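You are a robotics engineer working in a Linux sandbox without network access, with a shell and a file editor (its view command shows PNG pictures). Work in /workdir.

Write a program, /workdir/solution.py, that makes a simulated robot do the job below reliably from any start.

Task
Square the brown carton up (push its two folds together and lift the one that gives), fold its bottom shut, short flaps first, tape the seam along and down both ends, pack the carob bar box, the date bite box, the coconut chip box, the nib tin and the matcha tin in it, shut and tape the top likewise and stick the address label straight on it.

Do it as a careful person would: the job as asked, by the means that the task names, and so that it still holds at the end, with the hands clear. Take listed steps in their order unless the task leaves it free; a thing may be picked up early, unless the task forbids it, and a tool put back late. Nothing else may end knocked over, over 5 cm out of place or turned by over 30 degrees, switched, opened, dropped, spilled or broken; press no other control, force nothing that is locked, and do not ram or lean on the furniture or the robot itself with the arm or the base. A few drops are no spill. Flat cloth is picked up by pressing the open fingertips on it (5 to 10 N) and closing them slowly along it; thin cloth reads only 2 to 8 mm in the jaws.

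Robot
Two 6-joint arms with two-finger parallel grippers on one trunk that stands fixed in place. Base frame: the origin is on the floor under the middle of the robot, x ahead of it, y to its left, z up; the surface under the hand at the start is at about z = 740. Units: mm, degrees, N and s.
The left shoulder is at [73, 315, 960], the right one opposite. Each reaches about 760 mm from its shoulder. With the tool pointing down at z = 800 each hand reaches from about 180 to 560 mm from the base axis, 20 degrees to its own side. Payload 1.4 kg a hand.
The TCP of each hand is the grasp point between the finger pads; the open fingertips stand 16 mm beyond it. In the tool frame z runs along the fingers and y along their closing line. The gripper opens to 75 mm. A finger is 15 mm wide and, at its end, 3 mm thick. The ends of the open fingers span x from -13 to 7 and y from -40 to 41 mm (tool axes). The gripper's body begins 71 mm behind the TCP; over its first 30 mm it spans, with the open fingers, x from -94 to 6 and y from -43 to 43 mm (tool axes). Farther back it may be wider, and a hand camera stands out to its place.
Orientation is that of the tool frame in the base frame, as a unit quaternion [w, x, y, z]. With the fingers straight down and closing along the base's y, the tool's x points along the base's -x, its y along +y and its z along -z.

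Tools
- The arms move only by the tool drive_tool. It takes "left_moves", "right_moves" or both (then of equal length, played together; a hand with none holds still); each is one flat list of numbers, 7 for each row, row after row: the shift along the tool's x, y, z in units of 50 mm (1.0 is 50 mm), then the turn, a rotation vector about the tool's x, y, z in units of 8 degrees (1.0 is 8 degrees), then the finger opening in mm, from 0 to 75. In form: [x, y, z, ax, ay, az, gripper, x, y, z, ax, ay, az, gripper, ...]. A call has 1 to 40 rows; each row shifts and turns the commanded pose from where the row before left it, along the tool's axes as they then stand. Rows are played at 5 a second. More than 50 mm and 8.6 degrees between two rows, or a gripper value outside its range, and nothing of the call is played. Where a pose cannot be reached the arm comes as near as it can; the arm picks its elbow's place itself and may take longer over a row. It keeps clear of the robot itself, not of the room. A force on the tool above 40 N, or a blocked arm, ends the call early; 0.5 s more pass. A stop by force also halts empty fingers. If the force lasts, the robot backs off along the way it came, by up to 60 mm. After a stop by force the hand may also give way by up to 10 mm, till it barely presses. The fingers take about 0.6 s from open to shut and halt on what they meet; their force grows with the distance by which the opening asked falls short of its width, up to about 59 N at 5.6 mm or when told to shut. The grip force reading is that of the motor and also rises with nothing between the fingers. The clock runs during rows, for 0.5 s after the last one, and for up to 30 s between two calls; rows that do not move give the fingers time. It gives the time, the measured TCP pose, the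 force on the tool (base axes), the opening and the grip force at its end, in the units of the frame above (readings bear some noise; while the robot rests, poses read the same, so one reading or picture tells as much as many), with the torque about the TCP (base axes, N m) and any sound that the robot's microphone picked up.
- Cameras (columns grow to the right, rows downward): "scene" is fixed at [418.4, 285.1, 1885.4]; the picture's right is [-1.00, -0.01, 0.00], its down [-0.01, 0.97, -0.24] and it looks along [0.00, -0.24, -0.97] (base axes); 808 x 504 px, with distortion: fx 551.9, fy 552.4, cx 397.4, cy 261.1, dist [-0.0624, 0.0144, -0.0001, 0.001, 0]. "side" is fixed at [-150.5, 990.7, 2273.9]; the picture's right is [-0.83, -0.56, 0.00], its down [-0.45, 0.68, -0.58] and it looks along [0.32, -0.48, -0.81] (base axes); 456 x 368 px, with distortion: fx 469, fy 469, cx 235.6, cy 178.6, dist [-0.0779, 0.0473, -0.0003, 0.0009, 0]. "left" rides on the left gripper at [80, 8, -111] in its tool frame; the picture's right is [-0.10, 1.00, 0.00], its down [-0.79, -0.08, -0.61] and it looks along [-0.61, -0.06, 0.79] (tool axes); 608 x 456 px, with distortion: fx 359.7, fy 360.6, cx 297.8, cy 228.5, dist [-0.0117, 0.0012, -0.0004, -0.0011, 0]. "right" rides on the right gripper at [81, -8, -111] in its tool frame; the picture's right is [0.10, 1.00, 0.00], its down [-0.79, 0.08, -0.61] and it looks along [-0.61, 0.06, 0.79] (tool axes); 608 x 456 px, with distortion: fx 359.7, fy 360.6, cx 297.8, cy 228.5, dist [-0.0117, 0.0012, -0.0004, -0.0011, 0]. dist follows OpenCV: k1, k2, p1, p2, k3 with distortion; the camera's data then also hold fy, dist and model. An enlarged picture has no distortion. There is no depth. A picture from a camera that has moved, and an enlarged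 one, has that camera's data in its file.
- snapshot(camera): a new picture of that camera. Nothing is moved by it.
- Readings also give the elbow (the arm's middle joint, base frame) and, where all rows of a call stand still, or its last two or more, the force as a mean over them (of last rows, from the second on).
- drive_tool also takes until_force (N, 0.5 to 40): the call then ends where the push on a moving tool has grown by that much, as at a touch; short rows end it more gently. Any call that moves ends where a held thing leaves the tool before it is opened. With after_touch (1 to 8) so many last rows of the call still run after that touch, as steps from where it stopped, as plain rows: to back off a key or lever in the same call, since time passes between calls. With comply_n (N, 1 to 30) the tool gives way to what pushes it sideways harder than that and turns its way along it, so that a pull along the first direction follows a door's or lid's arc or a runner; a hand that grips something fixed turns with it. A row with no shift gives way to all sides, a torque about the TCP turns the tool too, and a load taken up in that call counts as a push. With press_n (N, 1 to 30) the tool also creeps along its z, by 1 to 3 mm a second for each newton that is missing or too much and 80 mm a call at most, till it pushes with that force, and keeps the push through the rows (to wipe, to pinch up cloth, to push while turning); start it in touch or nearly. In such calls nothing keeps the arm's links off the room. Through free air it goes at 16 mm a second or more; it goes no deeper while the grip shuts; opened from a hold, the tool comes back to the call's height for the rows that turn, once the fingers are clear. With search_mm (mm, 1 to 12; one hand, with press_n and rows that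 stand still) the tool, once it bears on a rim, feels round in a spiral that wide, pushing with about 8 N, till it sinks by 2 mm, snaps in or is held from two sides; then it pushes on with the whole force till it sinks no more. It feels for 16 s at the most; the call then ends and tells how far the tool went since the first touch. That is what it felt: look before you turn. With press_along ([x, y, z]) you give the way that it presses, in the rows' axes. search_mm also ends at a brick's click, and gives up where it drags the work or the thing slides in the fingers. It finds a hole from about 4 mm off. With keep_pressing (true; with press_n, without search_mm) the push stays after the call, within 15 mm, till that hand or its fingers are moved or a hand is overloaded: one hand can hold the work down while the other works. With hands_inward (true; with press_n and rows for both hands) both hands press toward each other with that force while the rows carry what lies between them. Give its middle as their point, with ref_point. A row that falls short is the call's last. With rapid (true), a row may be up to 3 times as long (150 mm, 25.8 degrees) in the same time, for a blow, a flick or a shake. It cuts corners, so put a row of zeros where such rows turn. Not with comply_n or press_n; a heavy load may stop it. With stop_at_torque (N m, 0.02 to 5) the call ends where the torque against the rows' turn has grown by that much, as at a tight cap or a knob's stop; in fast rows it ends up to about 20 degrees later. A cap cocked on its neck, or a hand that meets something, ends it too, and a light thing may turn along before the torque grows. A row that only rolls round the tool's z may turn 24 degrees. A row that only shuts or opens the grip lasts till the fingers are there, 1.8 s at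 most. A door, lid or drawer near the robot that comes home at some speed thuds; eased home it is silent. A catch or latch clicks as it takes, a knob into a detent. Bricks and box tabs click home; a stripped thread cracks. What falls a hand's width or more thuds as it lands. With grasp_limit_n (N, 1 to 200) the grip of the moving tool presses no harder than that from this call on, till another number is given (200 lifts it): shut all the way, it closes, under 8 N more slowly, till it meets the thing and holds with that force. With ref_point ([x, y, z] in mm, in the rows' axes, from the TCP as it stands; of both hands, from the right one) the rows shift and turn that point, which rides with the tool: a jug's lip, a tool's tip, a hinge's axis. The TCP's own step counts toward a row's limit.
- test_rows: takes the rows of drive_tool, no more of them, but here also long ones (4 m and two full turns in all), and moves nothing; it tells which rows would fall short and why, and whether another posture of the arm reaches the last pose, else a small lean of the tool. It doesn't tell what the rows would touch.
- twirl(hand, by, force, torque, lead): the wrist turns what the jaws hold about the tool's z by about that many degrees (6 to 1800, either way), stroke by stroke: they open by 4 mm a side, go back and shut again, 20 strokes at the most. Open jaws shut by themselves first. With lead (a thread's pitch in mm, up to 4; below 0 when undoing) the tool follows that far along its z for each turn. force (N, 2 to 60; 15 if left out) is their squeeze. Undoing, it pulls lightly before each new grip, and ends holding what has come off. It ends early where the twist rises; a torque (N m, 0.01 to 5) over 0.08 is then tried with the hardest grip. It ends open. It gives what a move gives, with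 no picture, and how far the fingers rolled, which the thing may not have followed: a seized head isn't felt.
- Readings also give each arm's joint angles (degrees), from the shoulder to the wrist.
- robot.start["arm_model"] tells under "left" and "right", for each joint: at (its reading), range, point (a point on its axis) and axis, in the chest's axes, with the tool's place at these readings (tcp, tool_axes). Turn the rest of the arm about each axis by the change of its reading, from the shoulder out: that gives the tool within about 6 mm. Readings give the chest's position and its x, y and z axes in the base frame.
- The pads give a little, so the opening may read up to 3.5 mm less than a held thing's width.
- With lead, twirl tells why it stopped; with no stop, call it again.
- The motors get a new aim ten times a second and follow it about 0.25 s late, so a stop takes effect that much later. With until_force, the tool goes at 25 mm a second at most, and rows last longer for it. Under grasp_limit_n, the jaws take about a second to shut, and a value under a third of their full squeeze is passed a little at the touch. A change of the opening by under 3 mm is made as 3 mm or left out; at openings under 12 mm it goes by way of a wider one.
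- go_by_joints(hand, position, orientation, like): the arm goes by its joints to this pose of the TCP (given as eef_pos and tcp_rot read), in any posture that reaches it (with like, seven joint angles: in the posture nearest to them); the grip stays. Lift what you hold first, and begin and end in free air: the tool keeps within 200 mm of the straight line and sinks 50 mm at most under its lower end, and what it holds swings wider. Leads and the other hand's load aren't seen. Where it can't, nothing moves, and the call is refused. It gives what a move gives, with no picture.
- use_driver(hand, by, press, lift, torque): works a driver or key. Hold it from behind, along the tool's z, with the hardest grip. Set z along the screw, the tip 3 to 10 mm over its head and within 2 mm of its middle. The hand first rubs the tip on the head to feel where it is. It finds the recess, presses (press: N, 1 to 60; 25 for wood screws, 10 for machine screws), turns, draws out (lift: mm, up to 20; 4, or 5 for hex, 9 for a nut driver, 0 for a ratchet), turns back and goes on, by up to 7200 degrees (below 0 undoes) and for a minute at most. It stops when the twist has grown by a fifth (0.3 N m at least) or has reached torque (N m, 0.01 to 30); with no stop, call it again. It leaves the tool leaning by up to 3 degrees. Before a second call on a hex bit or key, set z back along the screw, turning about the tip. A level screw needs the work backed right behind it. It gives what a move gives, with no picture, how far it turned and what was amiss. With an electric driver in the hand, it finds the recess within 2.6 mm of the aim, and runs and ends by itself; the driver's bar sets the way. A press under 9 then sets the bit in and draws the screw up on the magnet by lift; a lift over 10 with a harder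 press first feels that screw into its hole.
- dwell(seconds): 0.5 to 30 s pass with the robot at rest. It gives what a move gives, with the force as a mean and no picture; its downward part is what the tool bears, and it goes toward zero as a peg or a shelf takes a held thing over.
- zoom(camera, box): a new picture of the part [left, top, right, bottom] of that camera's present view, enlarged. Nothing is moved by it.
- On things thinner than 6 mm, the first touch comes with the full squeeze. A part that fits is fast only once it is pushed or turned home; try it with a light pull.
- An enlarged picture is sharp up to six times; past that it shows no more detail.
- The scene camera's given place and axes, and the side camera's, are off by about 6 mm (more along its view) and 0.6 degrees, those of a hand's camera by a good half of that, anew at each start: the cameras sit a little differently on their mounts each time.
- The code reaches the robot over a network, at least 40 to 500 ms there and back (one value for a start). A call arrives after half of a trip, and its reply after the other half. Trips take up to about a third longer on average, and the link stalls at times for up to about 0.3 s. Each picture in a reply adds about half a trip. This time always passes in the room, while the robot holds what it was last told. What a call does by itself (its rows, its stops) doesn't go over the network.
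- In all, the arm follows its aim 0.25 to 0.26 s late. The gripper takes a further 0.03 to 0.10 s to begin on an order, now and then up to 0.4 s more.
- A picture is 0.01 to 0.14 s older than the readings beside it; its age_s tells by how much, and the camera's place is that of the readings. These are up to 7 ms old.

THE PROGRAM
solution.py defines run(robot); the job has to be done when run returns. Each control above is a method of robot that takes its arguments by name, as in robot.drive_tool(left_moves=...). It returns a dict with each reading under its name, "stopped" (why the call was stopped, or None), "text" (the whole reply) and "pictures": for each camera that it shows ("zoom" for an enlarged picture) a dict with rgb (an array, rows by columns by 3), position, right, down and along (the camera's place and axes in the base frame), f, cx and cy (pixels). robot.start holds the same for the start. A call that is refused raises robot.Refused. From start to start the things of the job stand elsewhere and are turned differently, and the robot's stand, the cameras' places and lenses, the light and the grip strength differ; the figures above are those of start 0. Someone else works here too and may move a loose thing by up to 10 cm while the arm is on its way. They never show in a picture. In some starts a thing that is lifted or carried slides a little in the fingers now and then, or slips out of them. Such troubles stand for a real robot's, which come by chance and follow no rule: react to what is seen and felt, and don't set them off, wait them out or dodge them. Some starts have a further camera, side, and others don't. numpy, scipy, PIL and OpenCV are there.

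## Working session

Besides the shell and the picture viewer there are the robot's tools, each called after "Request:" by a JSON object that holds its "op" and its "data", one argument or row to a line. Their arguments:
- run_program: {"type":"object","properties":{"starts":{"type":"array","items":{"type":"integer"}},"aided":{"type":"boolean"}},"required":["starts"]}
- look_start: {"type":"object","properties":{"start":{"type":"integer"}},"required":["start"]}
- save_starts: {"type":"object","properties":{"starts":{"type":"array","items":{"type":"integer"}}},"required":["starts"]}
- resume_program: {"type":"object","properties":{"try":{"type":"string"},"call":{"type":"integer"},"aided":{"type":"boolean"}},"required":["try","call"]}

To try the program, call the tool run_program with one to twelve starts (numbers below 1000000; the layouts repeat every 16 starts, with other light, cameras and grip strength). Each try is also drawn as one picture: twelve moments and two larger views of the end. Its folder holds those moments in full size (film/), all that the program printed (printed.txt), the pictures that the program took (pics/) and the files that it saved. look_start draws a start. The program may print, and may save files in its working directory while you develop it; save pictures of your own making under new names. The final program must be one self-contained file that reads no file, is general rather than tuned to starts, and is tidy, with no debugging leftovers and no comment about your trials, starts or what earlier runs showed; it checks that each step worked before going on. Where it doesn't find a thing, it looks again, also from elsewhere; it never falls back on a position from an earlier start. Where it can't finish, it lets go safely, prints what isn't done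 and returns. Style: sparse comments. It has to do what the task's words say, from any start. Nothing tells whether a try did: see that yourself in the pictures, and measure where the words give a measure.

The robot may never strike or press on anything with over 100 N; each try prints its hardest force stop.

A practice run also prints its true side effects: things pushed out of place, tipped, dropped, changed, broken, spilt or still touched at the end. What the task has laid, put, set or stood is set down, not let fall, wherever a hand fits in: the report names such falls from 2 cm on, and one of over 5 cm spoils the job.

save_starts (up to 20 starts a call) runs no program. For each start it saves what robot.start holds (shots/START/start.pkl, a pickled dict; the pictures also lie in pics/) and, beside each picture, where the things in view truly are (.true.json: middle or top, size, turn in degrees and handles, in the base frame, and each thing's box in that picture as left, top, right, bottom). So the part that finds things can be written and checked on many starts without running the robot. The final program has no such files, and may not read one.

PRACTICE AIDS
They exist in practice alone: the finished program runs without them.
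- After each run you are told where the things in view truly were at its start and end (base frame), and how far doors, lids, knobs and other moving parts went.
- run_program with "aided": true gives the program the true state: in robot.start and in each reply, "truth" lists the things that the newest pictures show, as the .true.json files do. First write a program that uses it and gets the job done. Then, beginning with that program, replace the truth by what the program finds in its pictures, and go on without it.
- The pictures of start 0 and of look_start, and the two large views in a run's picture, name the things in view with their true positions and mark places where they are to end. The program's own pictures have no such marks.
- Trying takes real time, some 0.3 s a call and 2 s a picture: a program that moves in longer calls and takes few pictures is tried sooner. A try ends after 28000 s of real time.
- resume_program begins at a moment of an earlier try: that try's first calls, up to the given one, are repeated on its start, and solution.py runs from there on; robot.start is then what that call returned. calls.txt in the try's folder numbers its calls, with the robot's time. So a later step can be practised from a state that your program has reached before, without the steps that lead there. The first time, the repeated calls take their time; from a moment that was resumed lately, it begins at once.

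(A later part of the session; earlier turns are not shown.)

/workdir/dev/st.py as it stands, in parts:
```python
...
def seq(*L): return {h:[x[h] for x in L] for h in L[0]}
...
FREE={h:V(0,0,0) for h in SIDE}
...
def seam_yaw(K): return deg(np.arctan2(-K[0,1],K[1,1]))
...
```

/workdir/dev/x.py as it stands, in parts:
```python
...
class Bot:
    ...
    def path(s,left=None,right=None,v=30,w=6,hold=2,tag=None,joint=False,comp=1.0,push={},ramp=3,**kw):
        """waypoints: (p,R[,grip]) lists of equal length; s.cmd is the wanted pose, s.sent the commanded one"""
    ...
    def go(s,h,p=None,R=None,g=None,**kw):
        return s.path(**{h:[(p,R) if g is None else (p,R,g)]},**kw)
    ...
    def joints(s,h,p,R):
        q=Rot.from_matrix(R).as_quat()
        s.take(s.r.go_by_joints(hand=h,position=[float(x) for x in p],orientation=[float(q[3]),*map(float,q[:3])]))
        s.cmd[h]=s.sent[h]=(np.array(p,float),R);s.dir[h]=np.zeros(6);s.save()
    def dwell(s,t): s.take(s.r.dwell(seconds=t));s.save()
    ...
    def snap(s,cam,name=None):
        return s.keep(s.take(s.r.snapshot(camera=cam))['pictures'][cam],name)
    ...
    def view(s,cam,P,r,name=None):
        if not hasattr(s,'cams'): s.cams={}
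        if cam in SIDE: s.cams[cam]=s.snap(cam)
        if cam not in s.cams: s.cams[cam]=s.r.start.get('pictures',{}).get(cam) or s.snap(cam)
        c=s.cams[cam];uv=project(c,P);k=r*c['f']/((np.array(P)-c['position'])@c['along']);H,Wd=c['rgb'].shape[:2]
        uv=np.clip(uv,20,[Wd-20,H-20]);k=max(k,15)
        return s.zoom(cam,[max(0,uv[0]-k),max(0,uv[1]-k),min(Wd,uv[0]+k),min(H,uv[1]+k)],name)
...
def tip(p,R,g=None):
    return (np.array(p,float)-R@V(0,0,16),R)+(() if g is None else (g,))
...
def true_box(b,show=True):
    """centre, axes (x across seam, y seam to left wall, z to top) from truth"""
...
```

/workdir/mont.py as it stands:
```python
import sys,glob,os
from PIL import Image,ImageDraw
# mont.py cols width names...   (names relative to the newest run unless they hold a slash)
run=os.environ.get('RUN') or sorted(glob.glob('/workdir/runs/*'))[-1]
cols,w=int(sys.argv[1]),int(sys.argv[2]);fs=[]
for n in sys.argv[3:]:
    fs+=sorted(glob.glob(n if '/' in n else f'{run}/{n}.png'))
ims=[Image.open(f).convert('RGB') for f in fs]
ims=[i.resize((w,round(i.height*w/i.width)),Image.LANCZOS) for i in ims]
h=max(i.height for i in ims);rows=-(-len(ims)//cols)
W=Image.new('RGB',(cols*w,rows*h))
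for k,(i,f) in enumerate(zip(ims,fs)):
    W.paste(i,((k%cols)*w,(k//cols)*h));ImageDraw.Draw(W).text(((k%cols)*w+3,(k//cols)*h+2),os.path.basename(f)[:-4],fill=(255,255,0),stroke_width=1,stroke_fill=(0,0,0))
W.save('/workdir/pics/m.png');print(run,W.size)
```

Request:
{"op": "resume_program", "data": {
  "try": "029_start9",
  "call": 26,
  "aided": true
}}

```text
start 9: the program ran to its end; ended at 79 s after 21 calls; force stops 0; side effects: none; picture: runs/037_start9/film.png
truly, at the start (base frame, mm): brown carton middle [396.0, -24.0, 742.0], turned -99.0 degrees; carob bar box middle [319.0, 270.0, 764.0], turned -92.0 degrees; brown carton inside top [352.0, -18.0, 818.0], turned -99.0 degrees; date bite box middle [399.0, 267.0, 766.0], turned -92.0 degrees; coconut chip box middle [474.0, 265.0, 766.0], turned -92.0 degrees; nib tin middle [547.0, 308.0, 767.0], turned -92.0 degrees; matcha tin middle [544.0, 218.0, 767.0], turned -92.0 degrees; address label middle [749.0, -386.0, 815.0], turned -64.0 degrees; brown carton front bottom flap middle [308.0, -11.0, 742.0], turned to 0.0 degrees (shut 90.0, open 0.0); brown carton left bottom flap middle [317.0, 23.0, 748.0], turned to 0.0 degrees (shut 90.0, open 0.0); brown carton back bottom flap middle [285.0, -159.0, 751.0], turned to 0.0 degrees (shut 90.0, open 0.0); brown carton left wall middle [401.0, 10.0, 748.0], turned to 2.0 degrees (shut 90.0, open 0.0); brown carton back wall middle [373.0, -172.0, 751.0], turned to 178.0 degrees (shut 90.0, open 0.0); brown carton front top flap middle [484.0, -38.0, 742.0], turned to 0.0 degrees (shut 90.0, open 0.0); brown carton left top flap middle [485.0, -3.0, 748.0], turned to 0.0 degrees (shut 90.0, open 0.0); brown carton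 back top flap middle [461.0, -186.0, 751.0], turned to 0.0 degrees (shut 90.0, open 0.0)
truly, at the end (base frame, mm): brown carton middle [315.0, -51.0, 866.0], turned -73.0 degrees; carob bar box middle [319.0, 270.0, 764.0], turned -92.0 degrees; brown carton inside top [388.0, -29.0, 911.0], turned -73.0 degrees; date bite box middle [399.0, 267.0, 766.0], turned -92.0 degrees; coconut chip box middle [474.0, 265.0, 766.0], turned -92.0 degrees; nib tin middle [547.0, 308.0, 767.0], turned -92.0 degrees; matcha tin middle [544.0, 218.0, 767.0], turned -92.0 degrees; address label middle [749.0, -386.0, 815.0], turned -64.0 degrees; brown carton back bottom flap middle [462.0, -11.0, 955.0], turned to 1.7 degrees (shut 90.0, open 0.0); brown carton left wall middle [357.0, 76.0, 866.0], turned to 88.4 degrees (shut 90.0, open 0.0); brown carton left bottom flap middle [357.0, 76.0, 951.0], turned to 0.0 degrees (shut 90.0, open 0.0); brown carton right bottom flap middle [421.0, -138.0, 951.0], turned to -0.0 degrees (shut 90.0, open 0.0); brown carton front bottom flap middle [315.0, -51.0, 955.0], turned to 0.1 degrees (shut 90.0, open 0.0); brown carton left top flap middle [357.0, 75.0, 782.0], turned to 1.4 degrees (shut 90.0, open 0.0); brown carton back wall middle [463.0, -11.0, 866.0], turned to 91.6 degrees (shut 90.0, open 0.0); snack board middle [429.0, 266.0, 744.0], turned -92.0 degrees
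truly, parts that move: brown carton front bottom flap turns from 90 (shut) to 0 (open) degrees: 0 at the start, 0 to 0.1 on the way, 0.1 at the end; brown carton left bottom flap turns from 90 (shut) to 0 (open) degrees: 0 at the start, 0 to 0 on the way, 0 at the end; brown carton back bottom flap turns from 90 (shut) to 0 (open) degrees: 0 at the start, -32.8 to 18.6 on the way, 1.7 at the end; brown carton left wall turns from 90 (shut) to 0 (open) degrees: 2 at the start, 2 to 135 on the way, 88.4 at the end; brown carton back wall turns from 90 (shut) to 0 (open) degrees: 178 at the start, 45 to 178 on the way, 91.6 at the end; brown carton front top flap turns from 90 (shut) to 0 (open) degrees: 0 at the start, 0 to 0 on the way, 0 at the end; brown carton left top flap turns from 90 (shut) to 0 (open) degrees: 0 at the start, 0 to 1.7 on the way, 1.4 at the end; brown carton back top flap turns from 90 (shut) to 0 (open) degrees: 0 at the start, 0 to 0 on the way, -0 at the end
resumed at 26 err 0.7
[in] #28 | r 310,-52,892 e-1,-1,0 r0 F-1,0,2 w75
[grip] #30 | r 366,-51,951 e3,0,8 r2 F-1,0,-2 w3
    box 439,-47,832 seam 2 roll -1 top [ 99   3 -16] n 9 bb-33 fb0 lb0 rb-0 lt1 lw92 rw92
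[hang] #35 | r 328,-52,1029 e-3,-1,-4 r1 F-5,-5,-5 w3
    box 306,-51,895 seam 17 roll 0 top [ 54  17 -82] n 9 bb-16 fb0 lb0 rb-0 lt1 lw90 rw90
[down] #39 | r 462,-18,965 e-3,-3,5 r0 F-8,-7,0 w3
    box 400,-28,866 seam 17 roll 0 top [   0    0 -100] n 9 bb19 fb0 lb0 rb-0 lt1 lw88 rw88
[off] #44 | r 441,-21,1039 e0,1,-1 r0 F-5,-6,-4 w75
    box 389,-31,866 seam 16 roll 0 top [   0    0 -100] n 8 bb2 fb0 lb0 rb-0 lt1 lw88
```

```bash
cd /workdir && python mont.py 2 480 's?'
```

```text
/workdir/runs/037_start9 (960, 602)
```

View /workdir/pics/m.png

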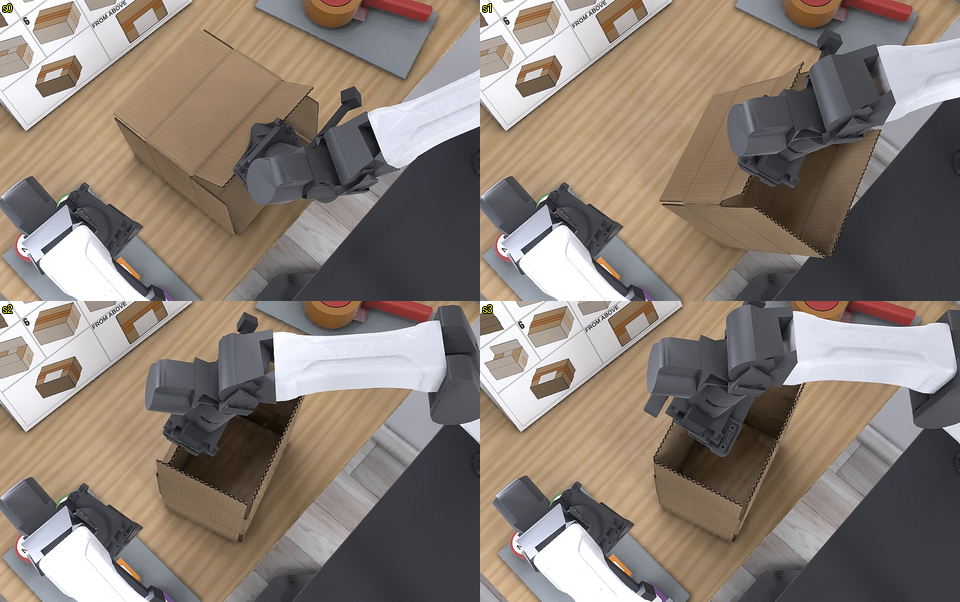

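```bash
cd /workdir && cat >> dev/st.py <<'E'
def flap_point(half,s,a,r,off=6):
    """(outward, up) of a point on a flap's outer face"""
    a=rad(a);return s*(half-r*np.sin(a)+off*np.cos(a)),r*np.cos(a)+off*np.sin(a)
def fold_short(b,c,C,z,top=138):
    o=V(c[0],c[1],z)
    def W(a,out=0,up=0):
        d={}
        for h,s in SIDE.items():
            y,zz=flap_point(110,s,a,52);d[h]=tip(o+C@V(0,y+s*out,zz+up),C@rx(-s*25)@ry(-8)@DOWN@rz(90*s),0)
        return d
    b.path(**seq(W(0,25,70)),joint=True,hold=0)
    b.path(**seq(W(0,20),W(0,6)),v=20,hold=0)
    b.path(**seq(*[W(a) for a in np.linspace(0,top,19)]),v=10,tag='short');b.dwell(5);true_box(b)
    b.path(**seq(W(110),W(80,0,10),W(60,0,80)),v=15);true_box(b)
def fold_long(b,c,C,z):
    o=V(c[0],c[1],z)
    def W(a,out=0,up=0):
        x,zz=flap_point(75,1,a,55-a/7);x+=out;zz+=up
        return {'left':tip(o+C@V(x+4,0,zz),C@rx(-50)@DOWN,0),'right':tip(o+C@V(-x-5,-10,zz),C@ry(-40)@DOWN,75)}
    b.path(**seq(W(0,20,70)),joint=True,hold=0)
    b.path(**seq(W(0,20),W(0,6)),v=20,hold=0,tag='pre')
    b.path(**seq(*[W(a) for a in np.linspace(0,45,9)]),v=10,tag='long');true_box(b);b.view('scene',o,220,'l0')
    b.path(**seq(*[W(a) for a in np.linspace(45,98,9)]),v=10,tag='long');b.dwell(5);true_box(b);b.view('scene',o,220,'l1')
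    b.path(**seq(W(60),W(35,10,10),W(20,20,70)),v=15);true_box(b);b.view('scene',o,220,'l2')
E
cat > solution.py <<'E'
import sys;sys.path.insert(0,'/workdir/dev')
from st import *
def run(robot):
    b=Bot(robot);c,K=true_box(b)
    fold_short(b,c,rz(seam_yaw(K)),916);c,K=true_box(b);b.view('scene',c,220,'k')
    fold_long(b,c,rz(seam_yaw(K)),920)
E
```

```text
(no output)
```

Request:
{"op": "resume_program", "data": {
  "try": "037_start9",
  "call": 44,
  "aided": true
}}

```text
start 9: the program ran to its end; ended at 120 s after 30 calls; force stops 0; side effects: none; picture: runs/038_start9/film.png
truly, at the start (base frame, mm): brown carton middle [396.0, -24.0, 742.0], turned -99.0 degrees; carob bar box middle [319.0, 270.0, 764.0], turned -92.0 degrees; brown carton inside top [352.0, -18.0, 818.0], turned -99.0 degrees; date bite box middle [399.0, 267.0, 766.0], turned -92.0 degrees; coconut chip box middle [474.0, 265.0, 766.0], turned -92.0 degrees; nib tin middle [547.0, 308.0, 767.0], turned -92.0 degrees; matcha tin middle [544.0, 218.0, 767.0], turned -92.0 degrees; address label middle [749.0, -386.0, 815.0], turned -64.0 degrees; brown carton front bottom flap middle [308.0, -11.0, 742.0], turned to 0.0 degrees (shut 90.0, open 0.0); brown carton left bottom flap middle [317.0, 23.0, 748.0], turned to 0.0 degrees (shut 90.0, open 0.0); brown carton back bottom flap middle [285.0, -159.0, 751.0], turned to 0.0 degrees (shut 90.0, open 0.0); brown carton left wall middle [401.0, 10.0, 748.0], turned to 2.0 degrees (shut 90.0, open 0.0); brown carton back wall middle [373.0, -172.0, 751.0], turned to 178.0 degrees (shut 90.0, open 0.0); brown carton front top flap middle [484.0, -38.0, 742.0], turned to 0.0 degrees (shut 90.0, open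 0.0); brown carton left top flap middle [485.0, -3.0, 748.0], turned to 0.0 degrees (shut 90.0, open 0.0); brown carton back top flap middle [461.0, -186.0, 751.0], turned to 0.0 degrees (shut 90.0, open 0.0)
truly, at the end (base frame, mm): brown carton middle [343.0, -110.0, 866.0], turned -73.0 degrees; carob bar box middle [319.0, 270.0, 764.0], turned -92.0 degrees; brown carton inside top [417.0, -88.0, 911.0], turned -73.0 degrees; date bite box middle [399.0, 267.0, 766.0], turned -92.0 degrees; coconut chip box middle [474.0, 265.0, 766.0], turned -92.0 degrees; nib tin middle [547.0, 308.0, 767.0], turned -92.0 degrees; matcha tin middle [544.0, 218.0, 767.0], turned -92.0 degrees; address label middle [749.0, -386.0, 815.0], turned -64.0 degrees; brown carton back bottom flap middle [490.0, -69.0, 955.0], turned to 2.4 degrees (shut 90.0, open 0.0); brown carton front bottom flap middle [344.0, -110.0, 955.0], turned to 1.4 degrees (shut 90.0, open 0.0); brown carton left bottom flap middle [387.0, 9.0, 950.0], turned to 13.5 degrees (shut 90.0, open 0.0); brown carton right bottom flap middle [441.0, -165.0, 933.0], turned to 58.6 degrees (shut 90.0, open 0.0); brown carton back wall middle [491.0, -69.0, 866.0], turned to 91.5 degrees (shut 90.0, open 0.0); brown carton left wall middle [385.0, 18.0, 866.0], turned to 88.5 degrees (shut 90.0, open 0.0); brown carton right wall middle [450.0, -197.0, 866.0], turned to 88.5 degrees (shut 90.0, open 0.0); brown carton back top flap middle [491.0, -69.0, 778.0], turned to 0.7 degrees (shut 90.0, open 0.0)
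truly, parts that move: brown carton front bottom flap turns from 90 (shut) to 0 (open) degrees: 0 at the start, 0 to 2.5 on the way, 1.4 at the end; brown carton left bottom flap turns from 90 (shut) to 0 (open) degrees: 0 at the start, 0 to 22.2 on the way, 13.5 at the end; brown carton back bottom flap turns from 90 (shut) to 0 (open) degrees: 0 at the start, -32.8 to 18.6 on the way, 2.4 at the end; brown carton left wall turns from 90 (shut) to 0 (open) degrees: 2 at the start, 2 to 91.8 on the way, 88.5 at the end; brown carton back wall turns from 90 (shut) to 0 (open) degrees: 178 at the start, 88.2 to 178 on the way, 91.5 at the end; brown carton front top flap turns from 90 (shut) to 0 (open) degrees: 0 at the start, -7.2 to 0 on the way, -7.2 at the end; brown carton left top flap turns from 90 (shut) to 0 (open) degrees: 0 at the start, 0 to 1.4 on the way, 1.3 at the end; brown carton back top flap turns from 90 (shut) to 0 (open) degrees: 0 at the start, 0 to 5.4 on the way, 0.7 at the end
resumed at 44 err 0.5
    box 389,-31,866 seam 16 roll 0 top [   0    0 -100] n 9 bb2 fb0 lb0 rb-0 lt1 lw88 rw88
  !! reach right -0.8 [ 427.9 -173.3 1052.4] [ 14.5  22.1  61.   88.8  65.  -88.2]
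[short] #49 | l 380,43,927 e15,0,32 r6 F0,2,9 w0 | r 410,-103,898 e2,3,3 r1 F1,1,4 w0
    box 410,-72,866 seam 13 roll 0 top [   0    0 -100] n 9 bb1 fb0 lb22 rb105 rt-0 lw87 rw87
    box 411,-91,866 seam 15 roll 0 top [   0    1 -100] n 10 bb1 fb0 lb14 rb59 ft-0 lt1 lw87 rw87
    box 411,-92,866 seam 15 roll 0 top [   0    0 -100] n 9 bb1 fb0 lb14 rb59 lt1 lw87 rw87
  !! reach left -1.3 [ 509.1  -52.6 1055.3] [25.4 54.1 24.7 63.4 54.3 52.9]
[pre] #61 | l 493,-51,976 e-3,5,-9 r2 F9,-2,2 w0 | r 310,-133,981 e-4,-5,-6 r2 F-2,-2,-4 w75
[long] #62 | l 491,-52,982 e36,15,13 r8 F14,1,3 w0 | r 336,-125,975 e-19,-8,4 r3 F-13,-5,9 w75
    box 418,-90,866 seam 17 roll 0 top [   0    0 -100] n 9 bb3 fb2 lb14 rb59 ft-4 lw89 rw89
[long] #66 | l 510,-49,980 e66,21,49 r16 F9,7,10 w0 | r 349,-116,942 e-17,-3,9 r3 F-11,-7,15 w74
    box 435,-87,865 seam 19 roll 0 top [  -1    0 -100] n 9 bb3 fb2 lb14 rb59 ft-7 lw89 rw89
    box 417,-89,866 seam 16 roll 0 top [   0    0 -100] n 9 bb2 fb1 lb14 rb59 bt1 lw88 rw88
```

```bash
cd /workdir && python mont.py 2 480 k 'l?'
```

```text
/workdir/runs/038_start9 (960, 602)
```

View /workdir/pics/m.png

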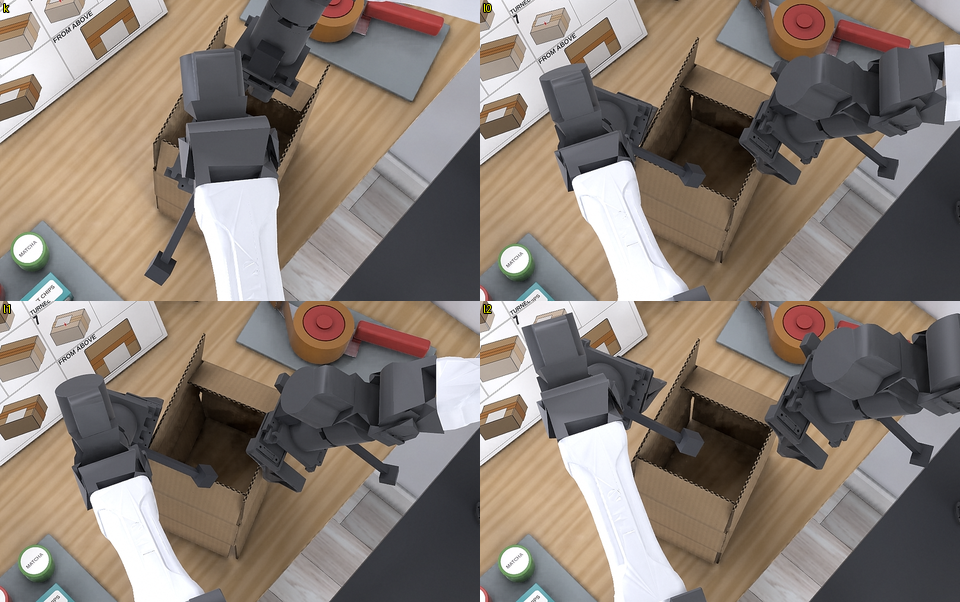

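```bash
cd /workdir && cat >> dev/st.py <<'E'
def fold_short(b,c,C,z,top=138):
    o=V(c[0],c[1],z)
    def W(a,out=0,up=0):
        d={};r=min(50/np.cos(rad(a)),64) if a<45 else np.interp(a,[45,80,140],[64,52,50])
        for h,s in SIDE.items():
            y,zz=flap_point(110,s,a,r,5);d[h]=tip(o+C@V(-15,y+s*out,zz+up),C@rx(-s*np.interp(a,[60,110],[24,13]))@ry(-16)@DOWN,0)
        return d
    b.path(**seq(W(0,25,60)),joint=True,hold=0)
    b.path(**seq(W(0,20),W(0,6)),v=20,hold=0)
    b.path(**seq(*[W(a) for a in np.linspace(0,top,19)]),v=10,tag='short');b.dwell(5);true_box(b)
    b.path(**seq(W(110),W(80,0,10),W(60,0,70)),v=15)
E
cat > solution.py <<'E'
import sys;sys.path.insert(0,'/workdir/dev')
from st import *
def run(robot):
    b=Bot(robot);c,K=true_box(b)
    fold_short(b,c,rz(seam_yaw(K)),916);c,K=true_box(b);b.view('scene',c,220,'k')
    assert min(b.truth[s+' bottom flap']['now'] for s in SIDE)>70
    fold_long(b,c,rz(seam_yaw(K)),920)
E
```

```text
(no output)
```

Request:
{"op": "resume_program", "data": {
  "try": "037_start9",
  "call": 44,
  "aided": true
}}

```text
start 9: the program ran to its end; ended at 118 s after 28 calls; force stops 0; side effects: none; picture: runs/039_start9/film.png
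truly, at the start (base frame, mm): brown carton middle [396.0, -24.0, 742.0], turned -99.0 degrees; carob bar box middle [319.0, 270.0, 764.0], turned -92.0 degrees; brown carton inside top [352.0, -18.0, 818.0], turned -99.0 degrees; date bite box middle [399.0, 267.0, 766.0], turned -92.0 degrees; coconut chip box middle [474.0, 265.0, 766.0], turned -92.0 degrees; nib tin middle [547.0, 308.0, 767.0], turned -92.0 degrees; matcha tin middle [544.0, 218.0, 767.0], turned -92.0 degrees; address label middle [749.0, -386.0, 815.0], turned -64.0 degrees; brown carton front bottom flap middle [308.0, -11.0, 742.0], turned to 0.0 degrees (shut 90.0, open 0.0); brown carton left bottom flap middle [317.0, 23.0, 748.0], turned to 0.0 degrees (shut 90.0, open 0.0); brown carton back bottom flap middle [285.0, -159.0, 751.0], turned to 0.0 degrees (shut 90.0, open 0.0); brown carton left wall middle [401.0, 10.0, 748.0], turned to 2.0 degrees (shut 90.0, open 0.0); brown carton back wall middle [373.0, -172.0, 751.0], turned to 178.0 degrees (shut 90.0, open 0.0); brown carton front top flap middle [484.0, -38.0, 742.0], turned to 0.0 degrees (shut 90.0, open 0.0); brown carton left top flap middle [485.0, -3.0, 748.0], turned to 0.0 degrees (shut 90.0, open 0.0); brown carton back top flap middle [461.0, -186.0, 751.0], turned to 0.0 degrees (shut 90.0, open 0.0)
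truly, at the end (base frame, mm): brown carton middle [331.0, -47.0, 866.0], turned -72.0 degrees; carob bar box middle [319.0, 270.0, 764.0], turned -92.0 degrees; brown carton inside top [404.0, -24.0, 911.0], turned -72.0 degrees; date bite box middle [399.0, 267.0, 766.0], turned -92.0 degrees; coconut chip box middle [474.0, 265.0, 766.0], turned -92.0 degrees; nib tin middle [547.0, 308.0, 767.0], turned -92.0 degrees; matcha tin middle [544.0, 218.0, 767.0], turned -92.0 degrees; address label middle [749.0, -386.0, 815.0], turned -64.0 degrees; brown carton back bottom flap middle [477.0, -4.0, 955.0], turned to 2.2 degrees (shut 90.0, open 0.0); brown carton front bottom flap middle [332.0, -47.0, 955.0], turned to 1.2 degrees (shut 90.0, open 0.0); brown carton left bottom flap middle [381.0, 46.0, 925.0], turned to 71.7 degrees (shut 90.0, open 0.0); brown carton right bottom flap middle [428.0, -97.0, 925.0], turned to 72.2 degrees (shut 90.0, open 0.0); brown carton back wall middle [479.0, -4.0, 866.0], turned to 91.3 degrees (shut 90.0, open 0.0); brown carton left wall middle [371.0, 81.0, 866.0], turned to 88.7 degrees (shut 90.0, open 0.0); brown carton right wall middle [439.0, -132.0, 866.0], turned to 88.7 degrees (shut 90.0, open 0.0); brown carton back top flap middle [478.0, -4.0, 778.0], turned to 1.1 degrees (shut 90.0, open 0.0)
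truly, parts that move: brown carton front bottom flap turns from 90 (shut) to 0 (open) degrees: 0 at the start, 0 to 9.2 on the way, 1.2 at the end; brown carton left bottom flap turns from 90 (shut) to 0 (open) degrees: 0 at the start, 0 to 122.2 on the way, 71.7 at the end; brown carton back bottom flap turns from 90 (shut) to 0 (open) degrees: 0 at the start, 0 to 9.3 on the way, 2.2 at the end; brown carton left wall turns from 90 (shut) to 0 (open) degrees: 2 at the start, 2 to 89.9 on the way, 88.7 at the end; brown carton back wall turns from 90 (shut) to 0 (open) degrees: 178 at the start, 90.1 to 178 on the way, 91.3 at the end; brown carton front top flap turns from 90 (shut) to 0 (open) degrees: 0 at the start, -4 to 0.4 on the way, -4 at the end; brown carton left top flap turns from 90 (shut) to 0 (open) degrees: 0 at the start, 0 to 1.4 on the way, 1.3 at the end; brown carton back top flap turns from 90 (shut) to 0 (open) degrees: 0 at the start, 0 to 1.8 on the way, 1.1 at the end
resumed at 44 err 0.5
    box 389,-31,866 seam 16 roll 0 top [   0    0 -100] n 8 bb2 fb0 lb0 rb-0 lt1 lw88
[short] #49 | l 353,28,907 e4,-9,10 r3 F3,-5,4 w0 | r 392,-101,904 e0,9,7 r2 F0,1,6 w0
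    box 390,-30,865 seam 16 roll 1 top [   0    1 -100] n 9 bb1 fb0 lb122 rb123 ft0 lt1 lw88
    box 391,-30,866 seam 16 roll 0 top [   0    0 -100] n 9 bb1 fb0 lb72 rb72 lt1 rt-0 lw88
[pre] #59 | l 473,9,975 e-2,3,-11 r2 F8,-1,0 w0 | r 292,-72,982 e-3,-5,-5 r1 F-3,-3,-3 w75
[long] #60 | l 459,3,980 e24,9,11 r5 F10,1,3 w0 | r 315,-66,958 e-21,-10,-13 r6 F-7,-3,1 w75
    box 395,-34,866 seam 18 roll 0 top [   0    0 -100] n 9 bb8 fb7 lb72 rb72 ft0 lw90 rw90
[long] #64 | l 471,2,971 e47,10,40 r12 F7,6,11 w0 | r 320,-60,933 e-27,-7,1 r6 F-11,-4,12 w75
    box 405,-33,865 seam 20 roll 0 top [   0    0 -100] n 9 bb9 fb9 lb73 rb73 ft-4 lw90 rw90
    box 405,-26,866 seam 17 roll 0 top [   0    0 -100] n 9 bb2 fb1 lb72 rb72 bt1 lw89 rw89
```

```bash
cd /workdir && python mont.py 2 480 k 'l?'
```

```text
/workdir/runs/039_start9 (960, 602)
```

View /workdir/pics/m.png

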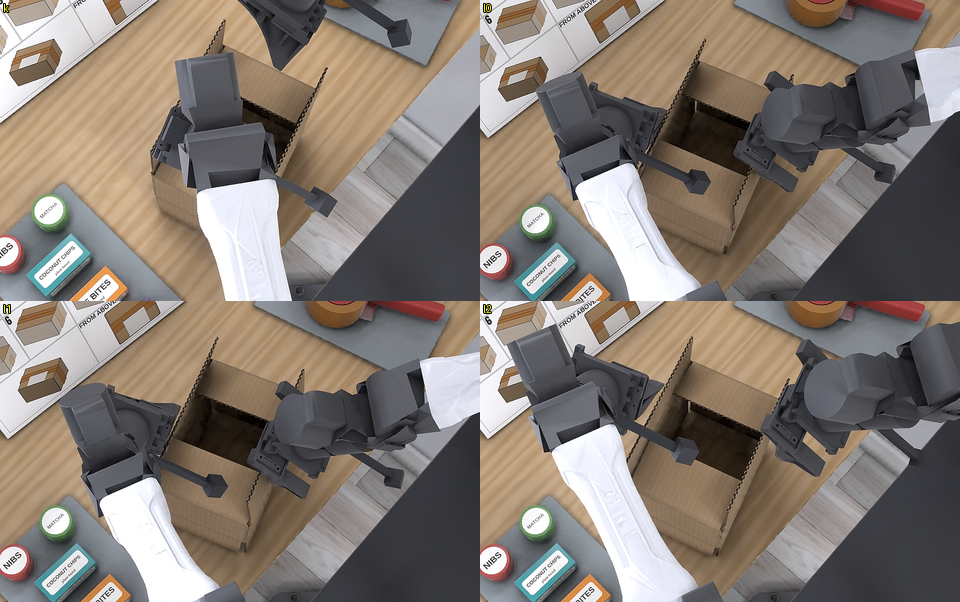

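```bash
cd /workdir && cat >> dev/st.py <<'E'
def fold_flaps(b,c,C,z,look=False):
    o=V(c[0],c[1],z)
    def W(a,out=0,up=0):
        d={};r=min(50/np.cos(rad(a)),64) if a<45 else np.interp(a,[45,80,112],[64,50,40])
        for h,s in SIDE.items():
            y,zz=flap_point(110,s,a,r,5);d[h]=tip(o+C@V(-25,y+s*out,zz+up),C@rx(-s*np.interp(a,[60,110],[24,38]))@ry(-12)@DOWN,0)
        return d
    def show(n):
        if look: true_box(b);b.view('scene',o,220,n)
    b.path(**seq(W(0,25,55)),joint=True,hold=0)
    b.path(**seq(W(0,20),W(0,6)),v=20,hold=0)
    b.path(**seq(*[W(a) for a in np.linspace(0,114,17)]),v=10,tag='short');b.go('right',push={'right':V(0,0,-6)},hold=8,tag='hold')
    b.path(left=[W(90)['left'],W(60,0,20)['left'],W(60,10,70)['left']],v=15,hold=0)
    def two(x,zz,t):
        R=C@ry(-t)@rx(-15)@DOWN@rz(90);return tip(o+C@V(x-37.5*np.cos(rad(t)),72,zz-37.5*np.sin(rad(t))),R,75)
    b.path(left=[two(105,125,40),two(105,40,40)],v=15,tag='two');show('l0')
    b.path(left=[two(70,42,40),two(50,38,37),two(42,22,23),two(40,5,10)],v=7,w=3,hold=10,tag='far');show('l1')
    b.path(left=[two(45,30,20),two(55,110,20)],v=15,hold=0)
    far=lambda x,zz:tip(o+C@V(x,35,zz),C@rx(-45)@ry(-10)@DOWN,0)
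    b.path(left=[far(40,95),far(36,45),far(32,5)],v=15,hold=0);b.go('left',push={'left':V(0,0,-7)},hold=2,tag='press')
    def near(a,out=0,up=0):
        x,zz=flap_point(75,1,a,min(52/np.cos(rad(a)),62) if a<45 else np.interp(a,[45,90],[62,48]),7);return tip(o+C@V(-x-out,-45,zz+up+3.5),C@rx(20)@ry(-30)@DOWN@rz(-90),0)
    b.path(right=[W(90)['right'],W(70,10,90)['right']],v=15,hold=0,push={'right':V(0,0,0)})
    b.path(right=[near(0,25,55),near(0,20),near(0,6)],v=20,hold=0)
    b.path(right=[near(a) for a in np.linspace(0,96,13)],v=10,hold=12,tag='near');show('l2')
    b.path(right=[near(60),near(35,10,10),near(20,20,70)],left=[far(34,30),far(45,60),far(45,110)],push=FREE,v=15);show('l3')
E
cat > solution.py <<'E'
import sys;sys.path.insert(0,'/workdir/dev')
from st import *
def run(robot):
    b=Bot(robot);c,K=true_box(b)
    fold_flaps(b,c,rz(seam_yaw(K)),916,True)
E
```

```text
(no output)
```

Request:
{"op": "resume_program", "data": {
  "try": "037_start9",
  "call": 44,
  "aided": true
}}

```text
start 9: the program ran to its end; ended at 133 s after 29 calls; force stops 0; side effects: none; picture: runs/040_start9/film.png
truly, at the start (base frame, mm): brown carton middle [396.0, -24.0, 742.0], turned -99.0 degrees; carob bar box middle [319.0, 270.0, 764.0], turned -92.0 degrees; brown carton inside top [352.0, -18.0, 818.0], turned -99.0 degrees; date bite box middle [399.0, 267.0, 766.0], turned -92.0 degrees; coconut chip box middle [474.0, 265.0, 766.0], turned -92.0 degrees; nib tin middle [547.0, 308.0, 767.0], turned -92.0 degrees; matcha tin middle [544.0, 218.0, 767.0], turned -92.0 degrees; address label middle [749.0, -386.0, 815.0], turned -64.0 degrees; brown carton front bottom flap middle [308.0, -11.0, 742.0], turned to 0.0 degrees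 (shut 90.0, open 0.0); brown carton left bottom flap middle [317.0, 23.0, 748.0], turned to 0.0 degrees (shut 90.0, open 0.0); brown carton back bottom flap middle [285.0, -159.0, 751.0], turned to 0.0 degrees (shut 90.0, open 0.0); brown carton left wall middle [401.0, 10.0, 748.0], turned to 2.0 degrees (shut 90.0, open 0.0); brown carton back wall middle [373.0, -172.0, 751.0], turned to 178.0 degrees (shut 90.0, open 0.0); brown carton front top flap middle [484.0, -38.0, 742.0], turned to 0.0 degrees (shut 90.0, open 0.0); brown carton left top flap middle [485.0, -3.0, 748.0], turned to 0.0 degrees (shut 90.0, open 0.0); brown carton back top flap middle [461.0, -186.0, 751.0], turned to 0.0 degrees (shut 90.0, open 0.0)
truly, at the end (base frame, mm): brown carton middle [350.0, -58.0, 866.0], turned -61.0 degrees; carob bar box middle [319.0, 270.0, 764.0], turned -92.0 degrees; brown carton inside top [416.0, -21.0, 911.0], turned -61.0 degrees; date bite box middle [399.0, 267.0, 766.0], turned -92.0 degrees; coconut chip box middle [474.0, 265.0, 766.0], turned -92.0 degrees; nib tin middle [547.0, 308.0, 767.0], turned -92.0 degrees; matcha tin middle [544.0, 218.0, 767.0], turned -92.0 degrees; address label middle [749.0, -386.0, 815.0], turned -64.0 degrees; brown carton back bottom flap middle [486.0, 12.0, 955.0], turned to 1.0 degrees (shut 90.0, open 0.0); brown carton left bottom flap middle [377.0, 47.0, 936.0], turned to 53.1 degrees (shut 90.0, open 0.0); brown carton front bottom flap middle [351.0, -58.0, 955.0], turned to 1.4 degrees (shut 90.0, open 0.0); brown carton right bottom flap middle [456.0, -89.0, 927.0], turned to 68.3 degrees (shut 90.0, open 0.0); brown carton back wall middle [486.0, 12.0, 866.0], turned to 92.2 degrees (shut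 90.0, open 0.0); brown carton left wall middle [363.0, 74.0, 866.0], turned to 87.8 degrees (shut 90.0, open 0.0); brown carton right wall middle [473.0, -121.0, 866.0], turned to 87.8 degrees (shut 90.0, open 0.0); brown carton left top flap middle [363.0, 75.0, 781.0], turned to -0.6 degrees (shut 90.0, open 0.0)
truly, parts that move: brown carton front bottom flap turns from 90 (shut) to 0 (open) degrees: 0 at the start, 0 to 1.5 on the way, 1.4 at the end; brown carton left bottom flap turns from 90 (shut) to 0 (open) degrees: 0 at the start, 0 to 96.3 on the way, 53.1 at the end; brown carton back bottom flap turns from 90 (shut) to 0 (open) degrees: 0 at the start, -0.5 to 5.3 on the way, 1 at the end; brown carton left wall turns from 90 (shut) to 0 (open) degrees: 2 at the start, 2 to 90.5 on the way, 87.8 at the end; brown carton back wall turns from 90 (shut) to 0 (open) degrees: 178 at the start, 89.5 to 178 on the way, 92.2 at the end; brown carton front top flap turns from 90 (shut) to 0 (open) degrees: 0 at the start, 0 to 3 on the way, 0.8 at the end; brown carton left top flap turns from 90 (shut) to 0 (open) degrees: 0 at the start, -0.6 to 1.4 on the way, -0.6 at the end; brown carton back top flap turns from 90 (shut) to 0 (open) degrees: 0 at the start, -0.9 to 0 on the way, -0.4 at the end
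resumed at 44 err 0.5
    box 389,-31,866 seam 16 roll 0 top [   0    0 -100] n 8 bb2 fb0 lb0 rb-0 lt1 lw88
[short] #49 | l 342,33,930 e3,-6,13 r3 F3,-2,4 w0 | r 382,-109,927 e-2,8,10 r3 F1,1,6 w0
[hold] #50 | r 382,-111,913 e-2,5,-4 r2 F1,2,5 w0
[two] #52 | l 433,61,958 e2,1,14 r2 F-1,1,7 w75
    box 395,-32,865 seam 14 roll 0 top [   0    1 -100] n 9 bb1 fb0 lb87 rb114 ft1 lt1 lw90
[far] #57 | l 388,46,947 e20,4,17 r5 F-3,5,2 w75
    box 363,-48,865 seam 29 roll 0 top [   0    1 -100] n 9 bb1 fb0 lb82 rb114 ft3 lw87 rw87
[press] #63 | l 424,1,1000 e20,-20,67 r15 F-4,6,20 w0
[near] #66 | r 345,-100,940 e-25,-12,5 r5 F-10,-5,19 w0
    box 403,-41,869 seam 30 roll 0 top [ -9  -5 -99] n 9 bb5 fb2 lb53 rb68 ft1 lw89 rw89
    box 418,-23,866 seam 29 roll 0 top [   0    0 -100] n 9 bb1 fb1 lb53 rb68 lt-1 lw88 rw88
```

```bash
cd /workdir && python mont.py 2 480 'l?'
```

```text
/workdir/runs/040_start9 (960, 602)
```

View /workdir/pics/m.png

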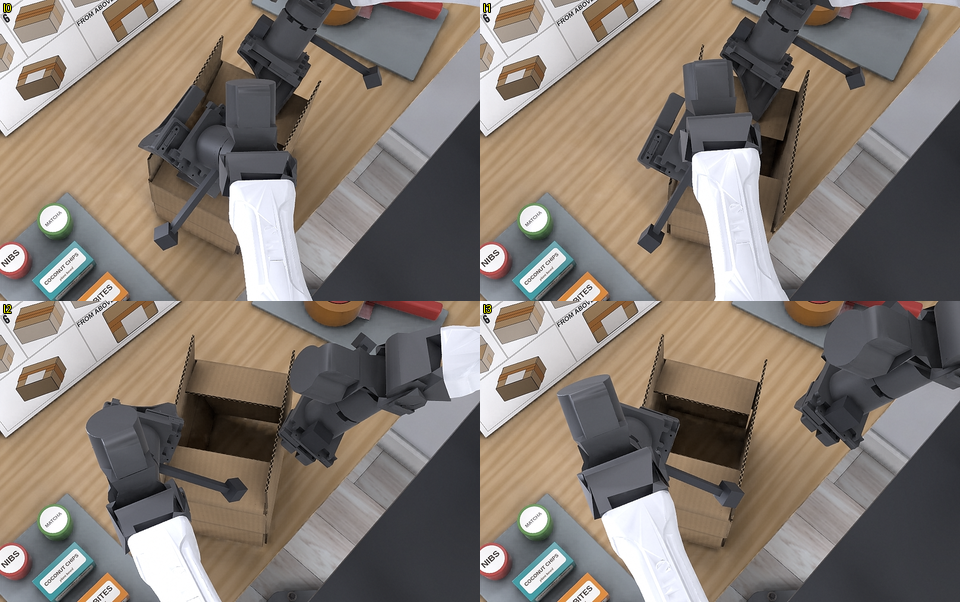

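```bash
cd /workdir && cat > solution.py <<'E'
import sys;sys.path.insert(0,'/workdir/dev')
from st import *
def run(robot):
    b=Bot(robot);C=rz(16)
    def ang(t):
        b.snap('scene');b.snap('side');print(t,[b.truth[s+' bottom flap']['now'] for s in SIDE])
    for F in(3,6,10):
        b.path(left=[(None,None)],right=[(None,None)],push={h:C@V(0,s*.6*F,-.8*F) for h,s in SIDE.items()},hold=6,tag=f'F{F}');ang(F)
    b.dwell(25);ang('held')
    b.path(**{h:[(b.cmd[h][0]+C@V(0,-s*12,35),None),(b.cmd[h][0]+C@V(0,-s*5,110),None)] for h,s in SIDE.items()},push=FREE,v=15);ang('free');b.dwell(20);ang('later')
E
```

```text
(no output)
```

Request:
{"op": "resume_program", "data": {
  "try": "039_start9",
  "call": 49,
  "aided": true
}}

```text
start 9: the program ran to its end; ended at 146 s after 18 calls; force stops 0; side effects: none; picture: runs/041_start9/film.png
truly, at the start (base frame, mm): brown carton middle [396.0, -24.0, 742.0], turned -99.0 degrees; carob bar box middle [319.0, 270.0, 764.0], turned -92.0 degrees; brown carton inside top [352.0, -18.0, 818.0], turned -99.0 degrees; date bite box middle [399.0, 267.0, 766.0], turned -92.0 degrees; coconut chip box middle [474.0, 265.0, 766.0], turned -92.0 degrees; nib tin middle [547.0, 308.0, 767.0], turned -92.0 degrees; matcha tin middle [544.0, 218.0, 767.0], turned -92.0 degrees; address label middle [749.0, -386.0, 815.0], turned -64.0 degrees; brown carton front bottom flap middle [308.0, -11.0, 742.0], turned to 0.0 degrees (shut 90.0, open 0.0); brown carton left bottom flap middle [317.0, 23.0, 748.0], turned to 0.0 degrees (shut 90.0, open 0.0); brown carton back bottom flap middle [285.0, -159.0, 751.0], turned to 0.0 degrees (shut 90.0, open 0.0); brown carton left wall middle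 [401.0, 10.0, 748.0], turned to 2.0 degrees (shut 90.0, open 0.0); brown carton back wall middle [373.0, -172.0, 751.0], turned to 178.0 degrees (shut 90.0, open 0.0); brown carton front top flap middle [484.0, -38.0, 742.0], turned to 0.0 degrees (shut 90.0, open 0.0); brown carton left top flap middle [485.0, -3.0, 748.0], turned to 0.0 degrees (shut 90.0, open 0.0); brown carton back top flap middle [461.0, -186.0, 751.0], turned to 0.0 degrees (shut 90.0, open 0.0)
truly, at the end (base frame, mm): brown carton middle [316.0, -52.0, 866.0], turned -74.0 degrees; carob bar box middle [319.0, 270.0, 764.0], turned -92.0 degrees; brown carton inside top [390.0, -31.0, 911.0], turned -74.0 degrees; date bite box middle [399.0, 267.0, 766.0], turned -92.0 degrees; coconut chip box middle [474.0, 265.0, 766.0], turned -92.0 degrees; nib tin middle [547.0, 308.0, 767.0], turned -92.0 degrees; matcha tin middle [544.0, 218.0, 767.0], turned -92.0 degrees; address label middle [749.0, -386.0, 815.0], turned -64.0 degrees; brown carton left bottom flap middle [370.0, 37.0, 915.0], turned to 87.5 degrees (shut 90.0, open 0.0); brown carton right bottom flap middle [411.0, -104.0, 912.0], turned to 92.1 degrees (shut 90.0, open 0.0); brown carton front bottom flap middle [316.0, -52.0, 955.0], turned to 0.3 degrees (shut 90.0, open 0.0); brown carton back bottom flap middle [464.0, -15.0, 955.0], turned to 1.4 degrees (shut 90.0, open 0.0); brown carton left wall middle [361.0, 74.0, 866.0], turned to 88.4 degrees (shut 90.0, open 0.0); brown carton right wall middle [421.0, -141.0, 866.0], turned to 88.4 degrees (shut 90.0, open 0.0); brown carton back wall middle [465.0, -15.0, 866.0], turned to 91.6 degrees (shut 90.0, open 0.0); brown carton left top flap middle [361.0, 74.0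, 782.0], turned to 1.3 degrees (shut 90.0, open 0.0)
truly, parts that move: brown carton front bottom flap turns from 90 (shut) to 0 (open) degrees: 0 at the start, 0 to 0.3 on the way, 0.3 at the end; brown carton left bottom flap turns from 90 (shut) to 0 (open) degrees: 0 at the start, 0 to 144.2 on the way, 87.5 at the end; brown carton back bottom flap turns from 90 (shut) to 0 (open) degrees: 0 at the start, 0 to 1.7 on the way, 1.4 at the end; brown carton left wall turns from 90 (shut) to 0 (open) degrees: 2 at the start, 2 to 88.4 on the way, 88.4 at the end; brown carton back wall turns from 90 (shut) to 0 (open) degrees: 178 at the start, 91.6 to 178 on the way, 91.6 at the end; brown carton front top flap turns from 90 (shut) to 0 (open) degrees: 0 at the start, 0 to 1.1 on the way, 1.1 at the end; brown carton left top flap turns from 90 (shut) to 0 (open) degrees: 0 at the start, 0 to 1.4 on the way, 1.3 at the end; brown carton back top flap turns from 90 (shut) to 0 (open) degrees: 0 at the start, 0 to 0 on the way, 0 at the end
resumed at 49 err 1.0
[F3] #50 | l 353,29,905 e4,-8,8 r3 F2,-5,3 w0 | r 393,-105,898 e2,4,1 r2 F0,2,5 w0
3 [124.3, 130.4]
[F6] #53 | l 351,34,899 e2,-3,2 r2 F0,-4,3 w0 | r 394,-112,891 e3,-2,-6 r0 F0,3,5 w0
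6 [131.9, 141.5]
[F10] #56 | l 348,41,892 e-1,4,-5 r1 F1,-5,5 w0 | r 395,-119,885 e4,-10,-12 r2 F0,5,8 w0
10 [142.7, 151.4]
held [144.2, 151.4]
free [87.5, 92.1]
later [87.5, 92.1]
```

```bash
cd /workdir && cat >> dev/st.py <<'E'
def fold_long(b,c,C,z,look=False):
    o=V(c[0],c[1],z)
    def W(a,out=0,up=0):
        x,zz=flap_point(75,1,a,min(54/np.cos(rad(a)),62) if a<45 else np.interp(a,[45,90],[62,46]),6);x+=out;zz+=up
        return {'left':tip(o+C@V(x+6,0,zz),C@rx(-50)@DOWN,0),'right':tip(o+C@V(-x-4,-10,zz),C@ry(-35)@DOWN,75)}
    b.path(**seq(W(0,20,55)),joint=True,hold=0)
    b.path(**seq(W(0,20),W(0,6)),v=20,hold=0,tag='pre')
    b.path(**seq(*[W(a) for a in np.linspace(0,45,9)]),v=10,tag='long',push={'left':C@V(-2,0,-1),'right':C@V(2,0,-1)},ramp=4)
    if look:true_box(b)
    b.path(**seq(*[W(a) for a in np.linspace(45,96,9)]),v=10,tag='long',push={h:V(0,0,-6) for h in SIDE},ramp=8,hold=4);true_box(b)
    if look:b.view('scene',o,220,'l1')
    b.path(**seq(W(70),W(45,10,15),W(20,10,55)),v=15,push=FREE)
def hold_shut(b,c,C,z,y,F=16):
    P=lambda zz:tip(V(c[0],c[1],z+zz)+C@V(0,y,0),C@rx(-35)@DOWN@rz(-90),75)
    b.path(left=[P(90)],joint=True,hold=0);b.path(left=[P(40),P(0)],v=10,hold=0)
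    b.go('left',push={'left':V(0,0,-F)},ramp=5,hold=7,tag='shut')
E
cat > solution.py <<'E'
import sys;sys.path.insert(0,'/workdir/dev')
from st import *
def run(robot):
    b=Bot(robot);c,K=true_box(b)
    fold_long(b,c,rz(seam_yaw(K)),920,True);c,K=true_box(b);assert b.truth['front bottom flap']['now']>35
    b.joints('right',V(300,-330,1000),ry(-20)@DOWN)
    hold_shut(b,c,rz(seam_yaw(K)),923,60);true_box(b);b.view('scene',c,220,'l2');b.view('side',c,220,'l3');b.snap('left','l4')
E
```

```text
(no output)
```

Request:
{"op": "resume_program", "data": {
  "try": "041_start9",
  "call": 62,
  "aided": true
}}

```text
start 9: the program crashed; ended at 138 s after 15 calls; force stops 0; side effects: none; picture: runs/042_start9/film.png
truly, at the start (base frame, mm): brown carton middle [396.0, -24.0, 742.0], turned -99.0 degrees; carob bar box middle [319.0, 270.0, 764.0], turned -92.0 degrees; brown carton inside top [352.0, -18.0, 818.0], turned -99.0 degrees; date bite box middle [399.0, 267.0, 766.0], turned -92.0 degrees; coconut chip box middle [474.0, 265.0, 766.0], turned -92.0 degrees; nib tin middle [547.0, 308.0, 767.0], turned -92.0 degrees; matcha tin middle [544.0, 218.0, 767.0], turned -92.0 degrees; address label middle [749.0, -386.0, 815.0], turned -64.0 degrees; brown carton front bottom flap middle [308.0, -11.0, 742.0], turned to 0.0 degrees (shut 90.0, open 0.0); brown carton left bottom flap middle [317.0, 23.0, 748.0], turned to 0.0 degrees (shut 90.0, open 0.0); brown carton back bottom flap middle [285.0, -159.0, 751.0], turned to 0.0 degrees (shut 90.0, open 0.0); brown carton left wall middle [401.0, 10.0, 748.0], turned to 2.0 degrees (shut 90.0, open 0.0); brown carton back wall middle [373.0, -172.0, 751.0], turned to 178.0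 degrees (shut 90.0, open 0.0); brown carton front top flap middle [484.0, -38.0, 742.0], turned to 0.0 degrees (shut 90.0, open 0.0); brown carton left top flap middle [485.0, -3.0, 748.0], turned to 0.0 degrees (shut 90.0, open 0.0); brown carton back top flap middle [461.0, -186.0, 751.0], turned to 0.0 degrees (shut 90.0, open 0.0)
truly, at the end (base frame, mm): brown carton middle [306.0, 13.0, 866.0], turned -79.0 degrees; carob bar box middle [319.0, 270.0, 764.0], turned -92.0 degrees; brown carton inside top [382.0, 28.0, 911.0], turned -79.0 degrees; date bite box middle [399.0, 267.0, 766.0], turned -92.0 degrees; coconut chip box middle [474.0, 265.0, 766.0], turned -92.0 degrees; nib tin middle [547.0, 308.0, 767.0], turned -92.0 degrees; matcha tin middle [544.0, 218.0, 767.0], turned -92.0 degrees; address label middle [749.0, -386.0, 815.0], turned -64.0 degrees; brown carton back bottom flap middle [456.0, 36.0, 955.0], turned to 3.2 degrees (shut 90.0, open 0.0); brown carton front bottom flap middle [310.0, 14.0, 955.0], turned to 6.1 degrees (shut 90.0, open 0.0); brown carton right bottom flap middle [398.0, -47.0, 912.0], turned to 91.5 degrees (shut 90.0, open 0.0); brown carton back wall middle [458.0, 36.0, 866.0], turned to 92.4 degrees (shut 90.0, open 0.0); brown carton left bottom flap middle [367.0, 97.0, 915.0], turned to 87.1 degrees (shut 90.0, open 0.0); brown carton right wall middle [404.0, -85.0, 866.0], turned to 87.6 degrees (shut 90.0, open 0.0); brown carton left wall middle [361.0, 135.0, 866.0], turned to 87.6 degrees (shut 90.0, open 0.0); brown carton back top flap middle [457.0, 36.0, 778.0], turned to 1.3 degrees (shut 90.0, open 0.0)
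truly, parts that move: brown carton front bottom flap turns from 90 (shut) to 0 (open) degrees: 0 at the start, 0 to 17.1 on the way, 6.1 at the end; brown carton left bottom flap turns from 90 (shut) to 0 (open) degrees: 0 at the start, 0 to 144.2 on the way, 87.1 at the end; brown carton back bottom flap turns from 90 (shut) to 0 (open) degrees: 0 at the start, 0 to 20.2 on the way, 3.2 at the end; brown carton left wall turns from 90 (shut) to 0 (open) degrees: 2 at the start, 2 to 88.4 on the way, 87.6 at the end; brown carton back wall turns from 90 (shut) to 0 (open) degrees: 178 at the start, 91.6 to 178 on the way, 92.4 at the end; brown carton front top flap turns from 90 (shut) to 0 (open) degrees: 0 at the start, -5.4 to 0.8 on the way, -5.4 at the end; brown carton left top flap turns from 90 (shut) to 0 (open) degrees: 0 at the start, 0 to 1.4 on the way, 1.3 at the end; brown carton back top flap turns from 90 (shut) to 0 (open) degrees: 0 at the start, 0 to 1.3 on the way, 1.3 at the end
resumed at 62 err 0.7
    box 390,-33,866 seam 15 roll 0 top [   0    1 -100] n 9 bb1 fb0 lb88 rb92 lt1 lw88 rw88
[pre] #66 | l 475,6,974 e-2,3,-10 r2 F9,-1,1 w0 | r 293,-72,982 e-3,-3,-5 r1 F-4,-3,-4 w75
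[long] #67 | l 454,1,978 e27,12,-1 r6 F13,1,1 w0 | r 321,-66,969 e-25,-11,-12 r6 F-11,-6,-1 w75
    box 393,-30,866 seam 17 roll 0 top [   0    1 -100] n 9 bb15 fb12 lb88 rb92 ft1 lw88 rw88
[long] #70 | l 468,0,948 e48,12,17 r11 F6,4,10 w0 | r 324,-65,928 e-29,-11,-7 r7 F-8,-2,17 w75
    box 404,-28,865 seam 18 roll 0 top [   0    0 -100] n 9 bb20 fb17 lb88 rb92 ft-5 lw87 rw87
    box 382,24,865 seam 10 roll 0 top [   0    0 -100] n 9 bb3 fb6 lb87 rb92 bt1 lw88 rw88
Traceback (most recent call last):
  File "solution.py", line 5, in run
    fold_long(b,c,rz(seam_yaw(K)),920,True);c,K=true_box(b);assert b.truth['front bottom flap']['now']>35
                                                                   ^^^^^^^^^^^^^^^^^^^^^^^^^^^^^^^^^^^^^^
AssertionError
```

```bash
cd /workdir && python mont.py 2 480 'l?'
```

```text
/workdir/runs/042_start9 (960, 301)
```

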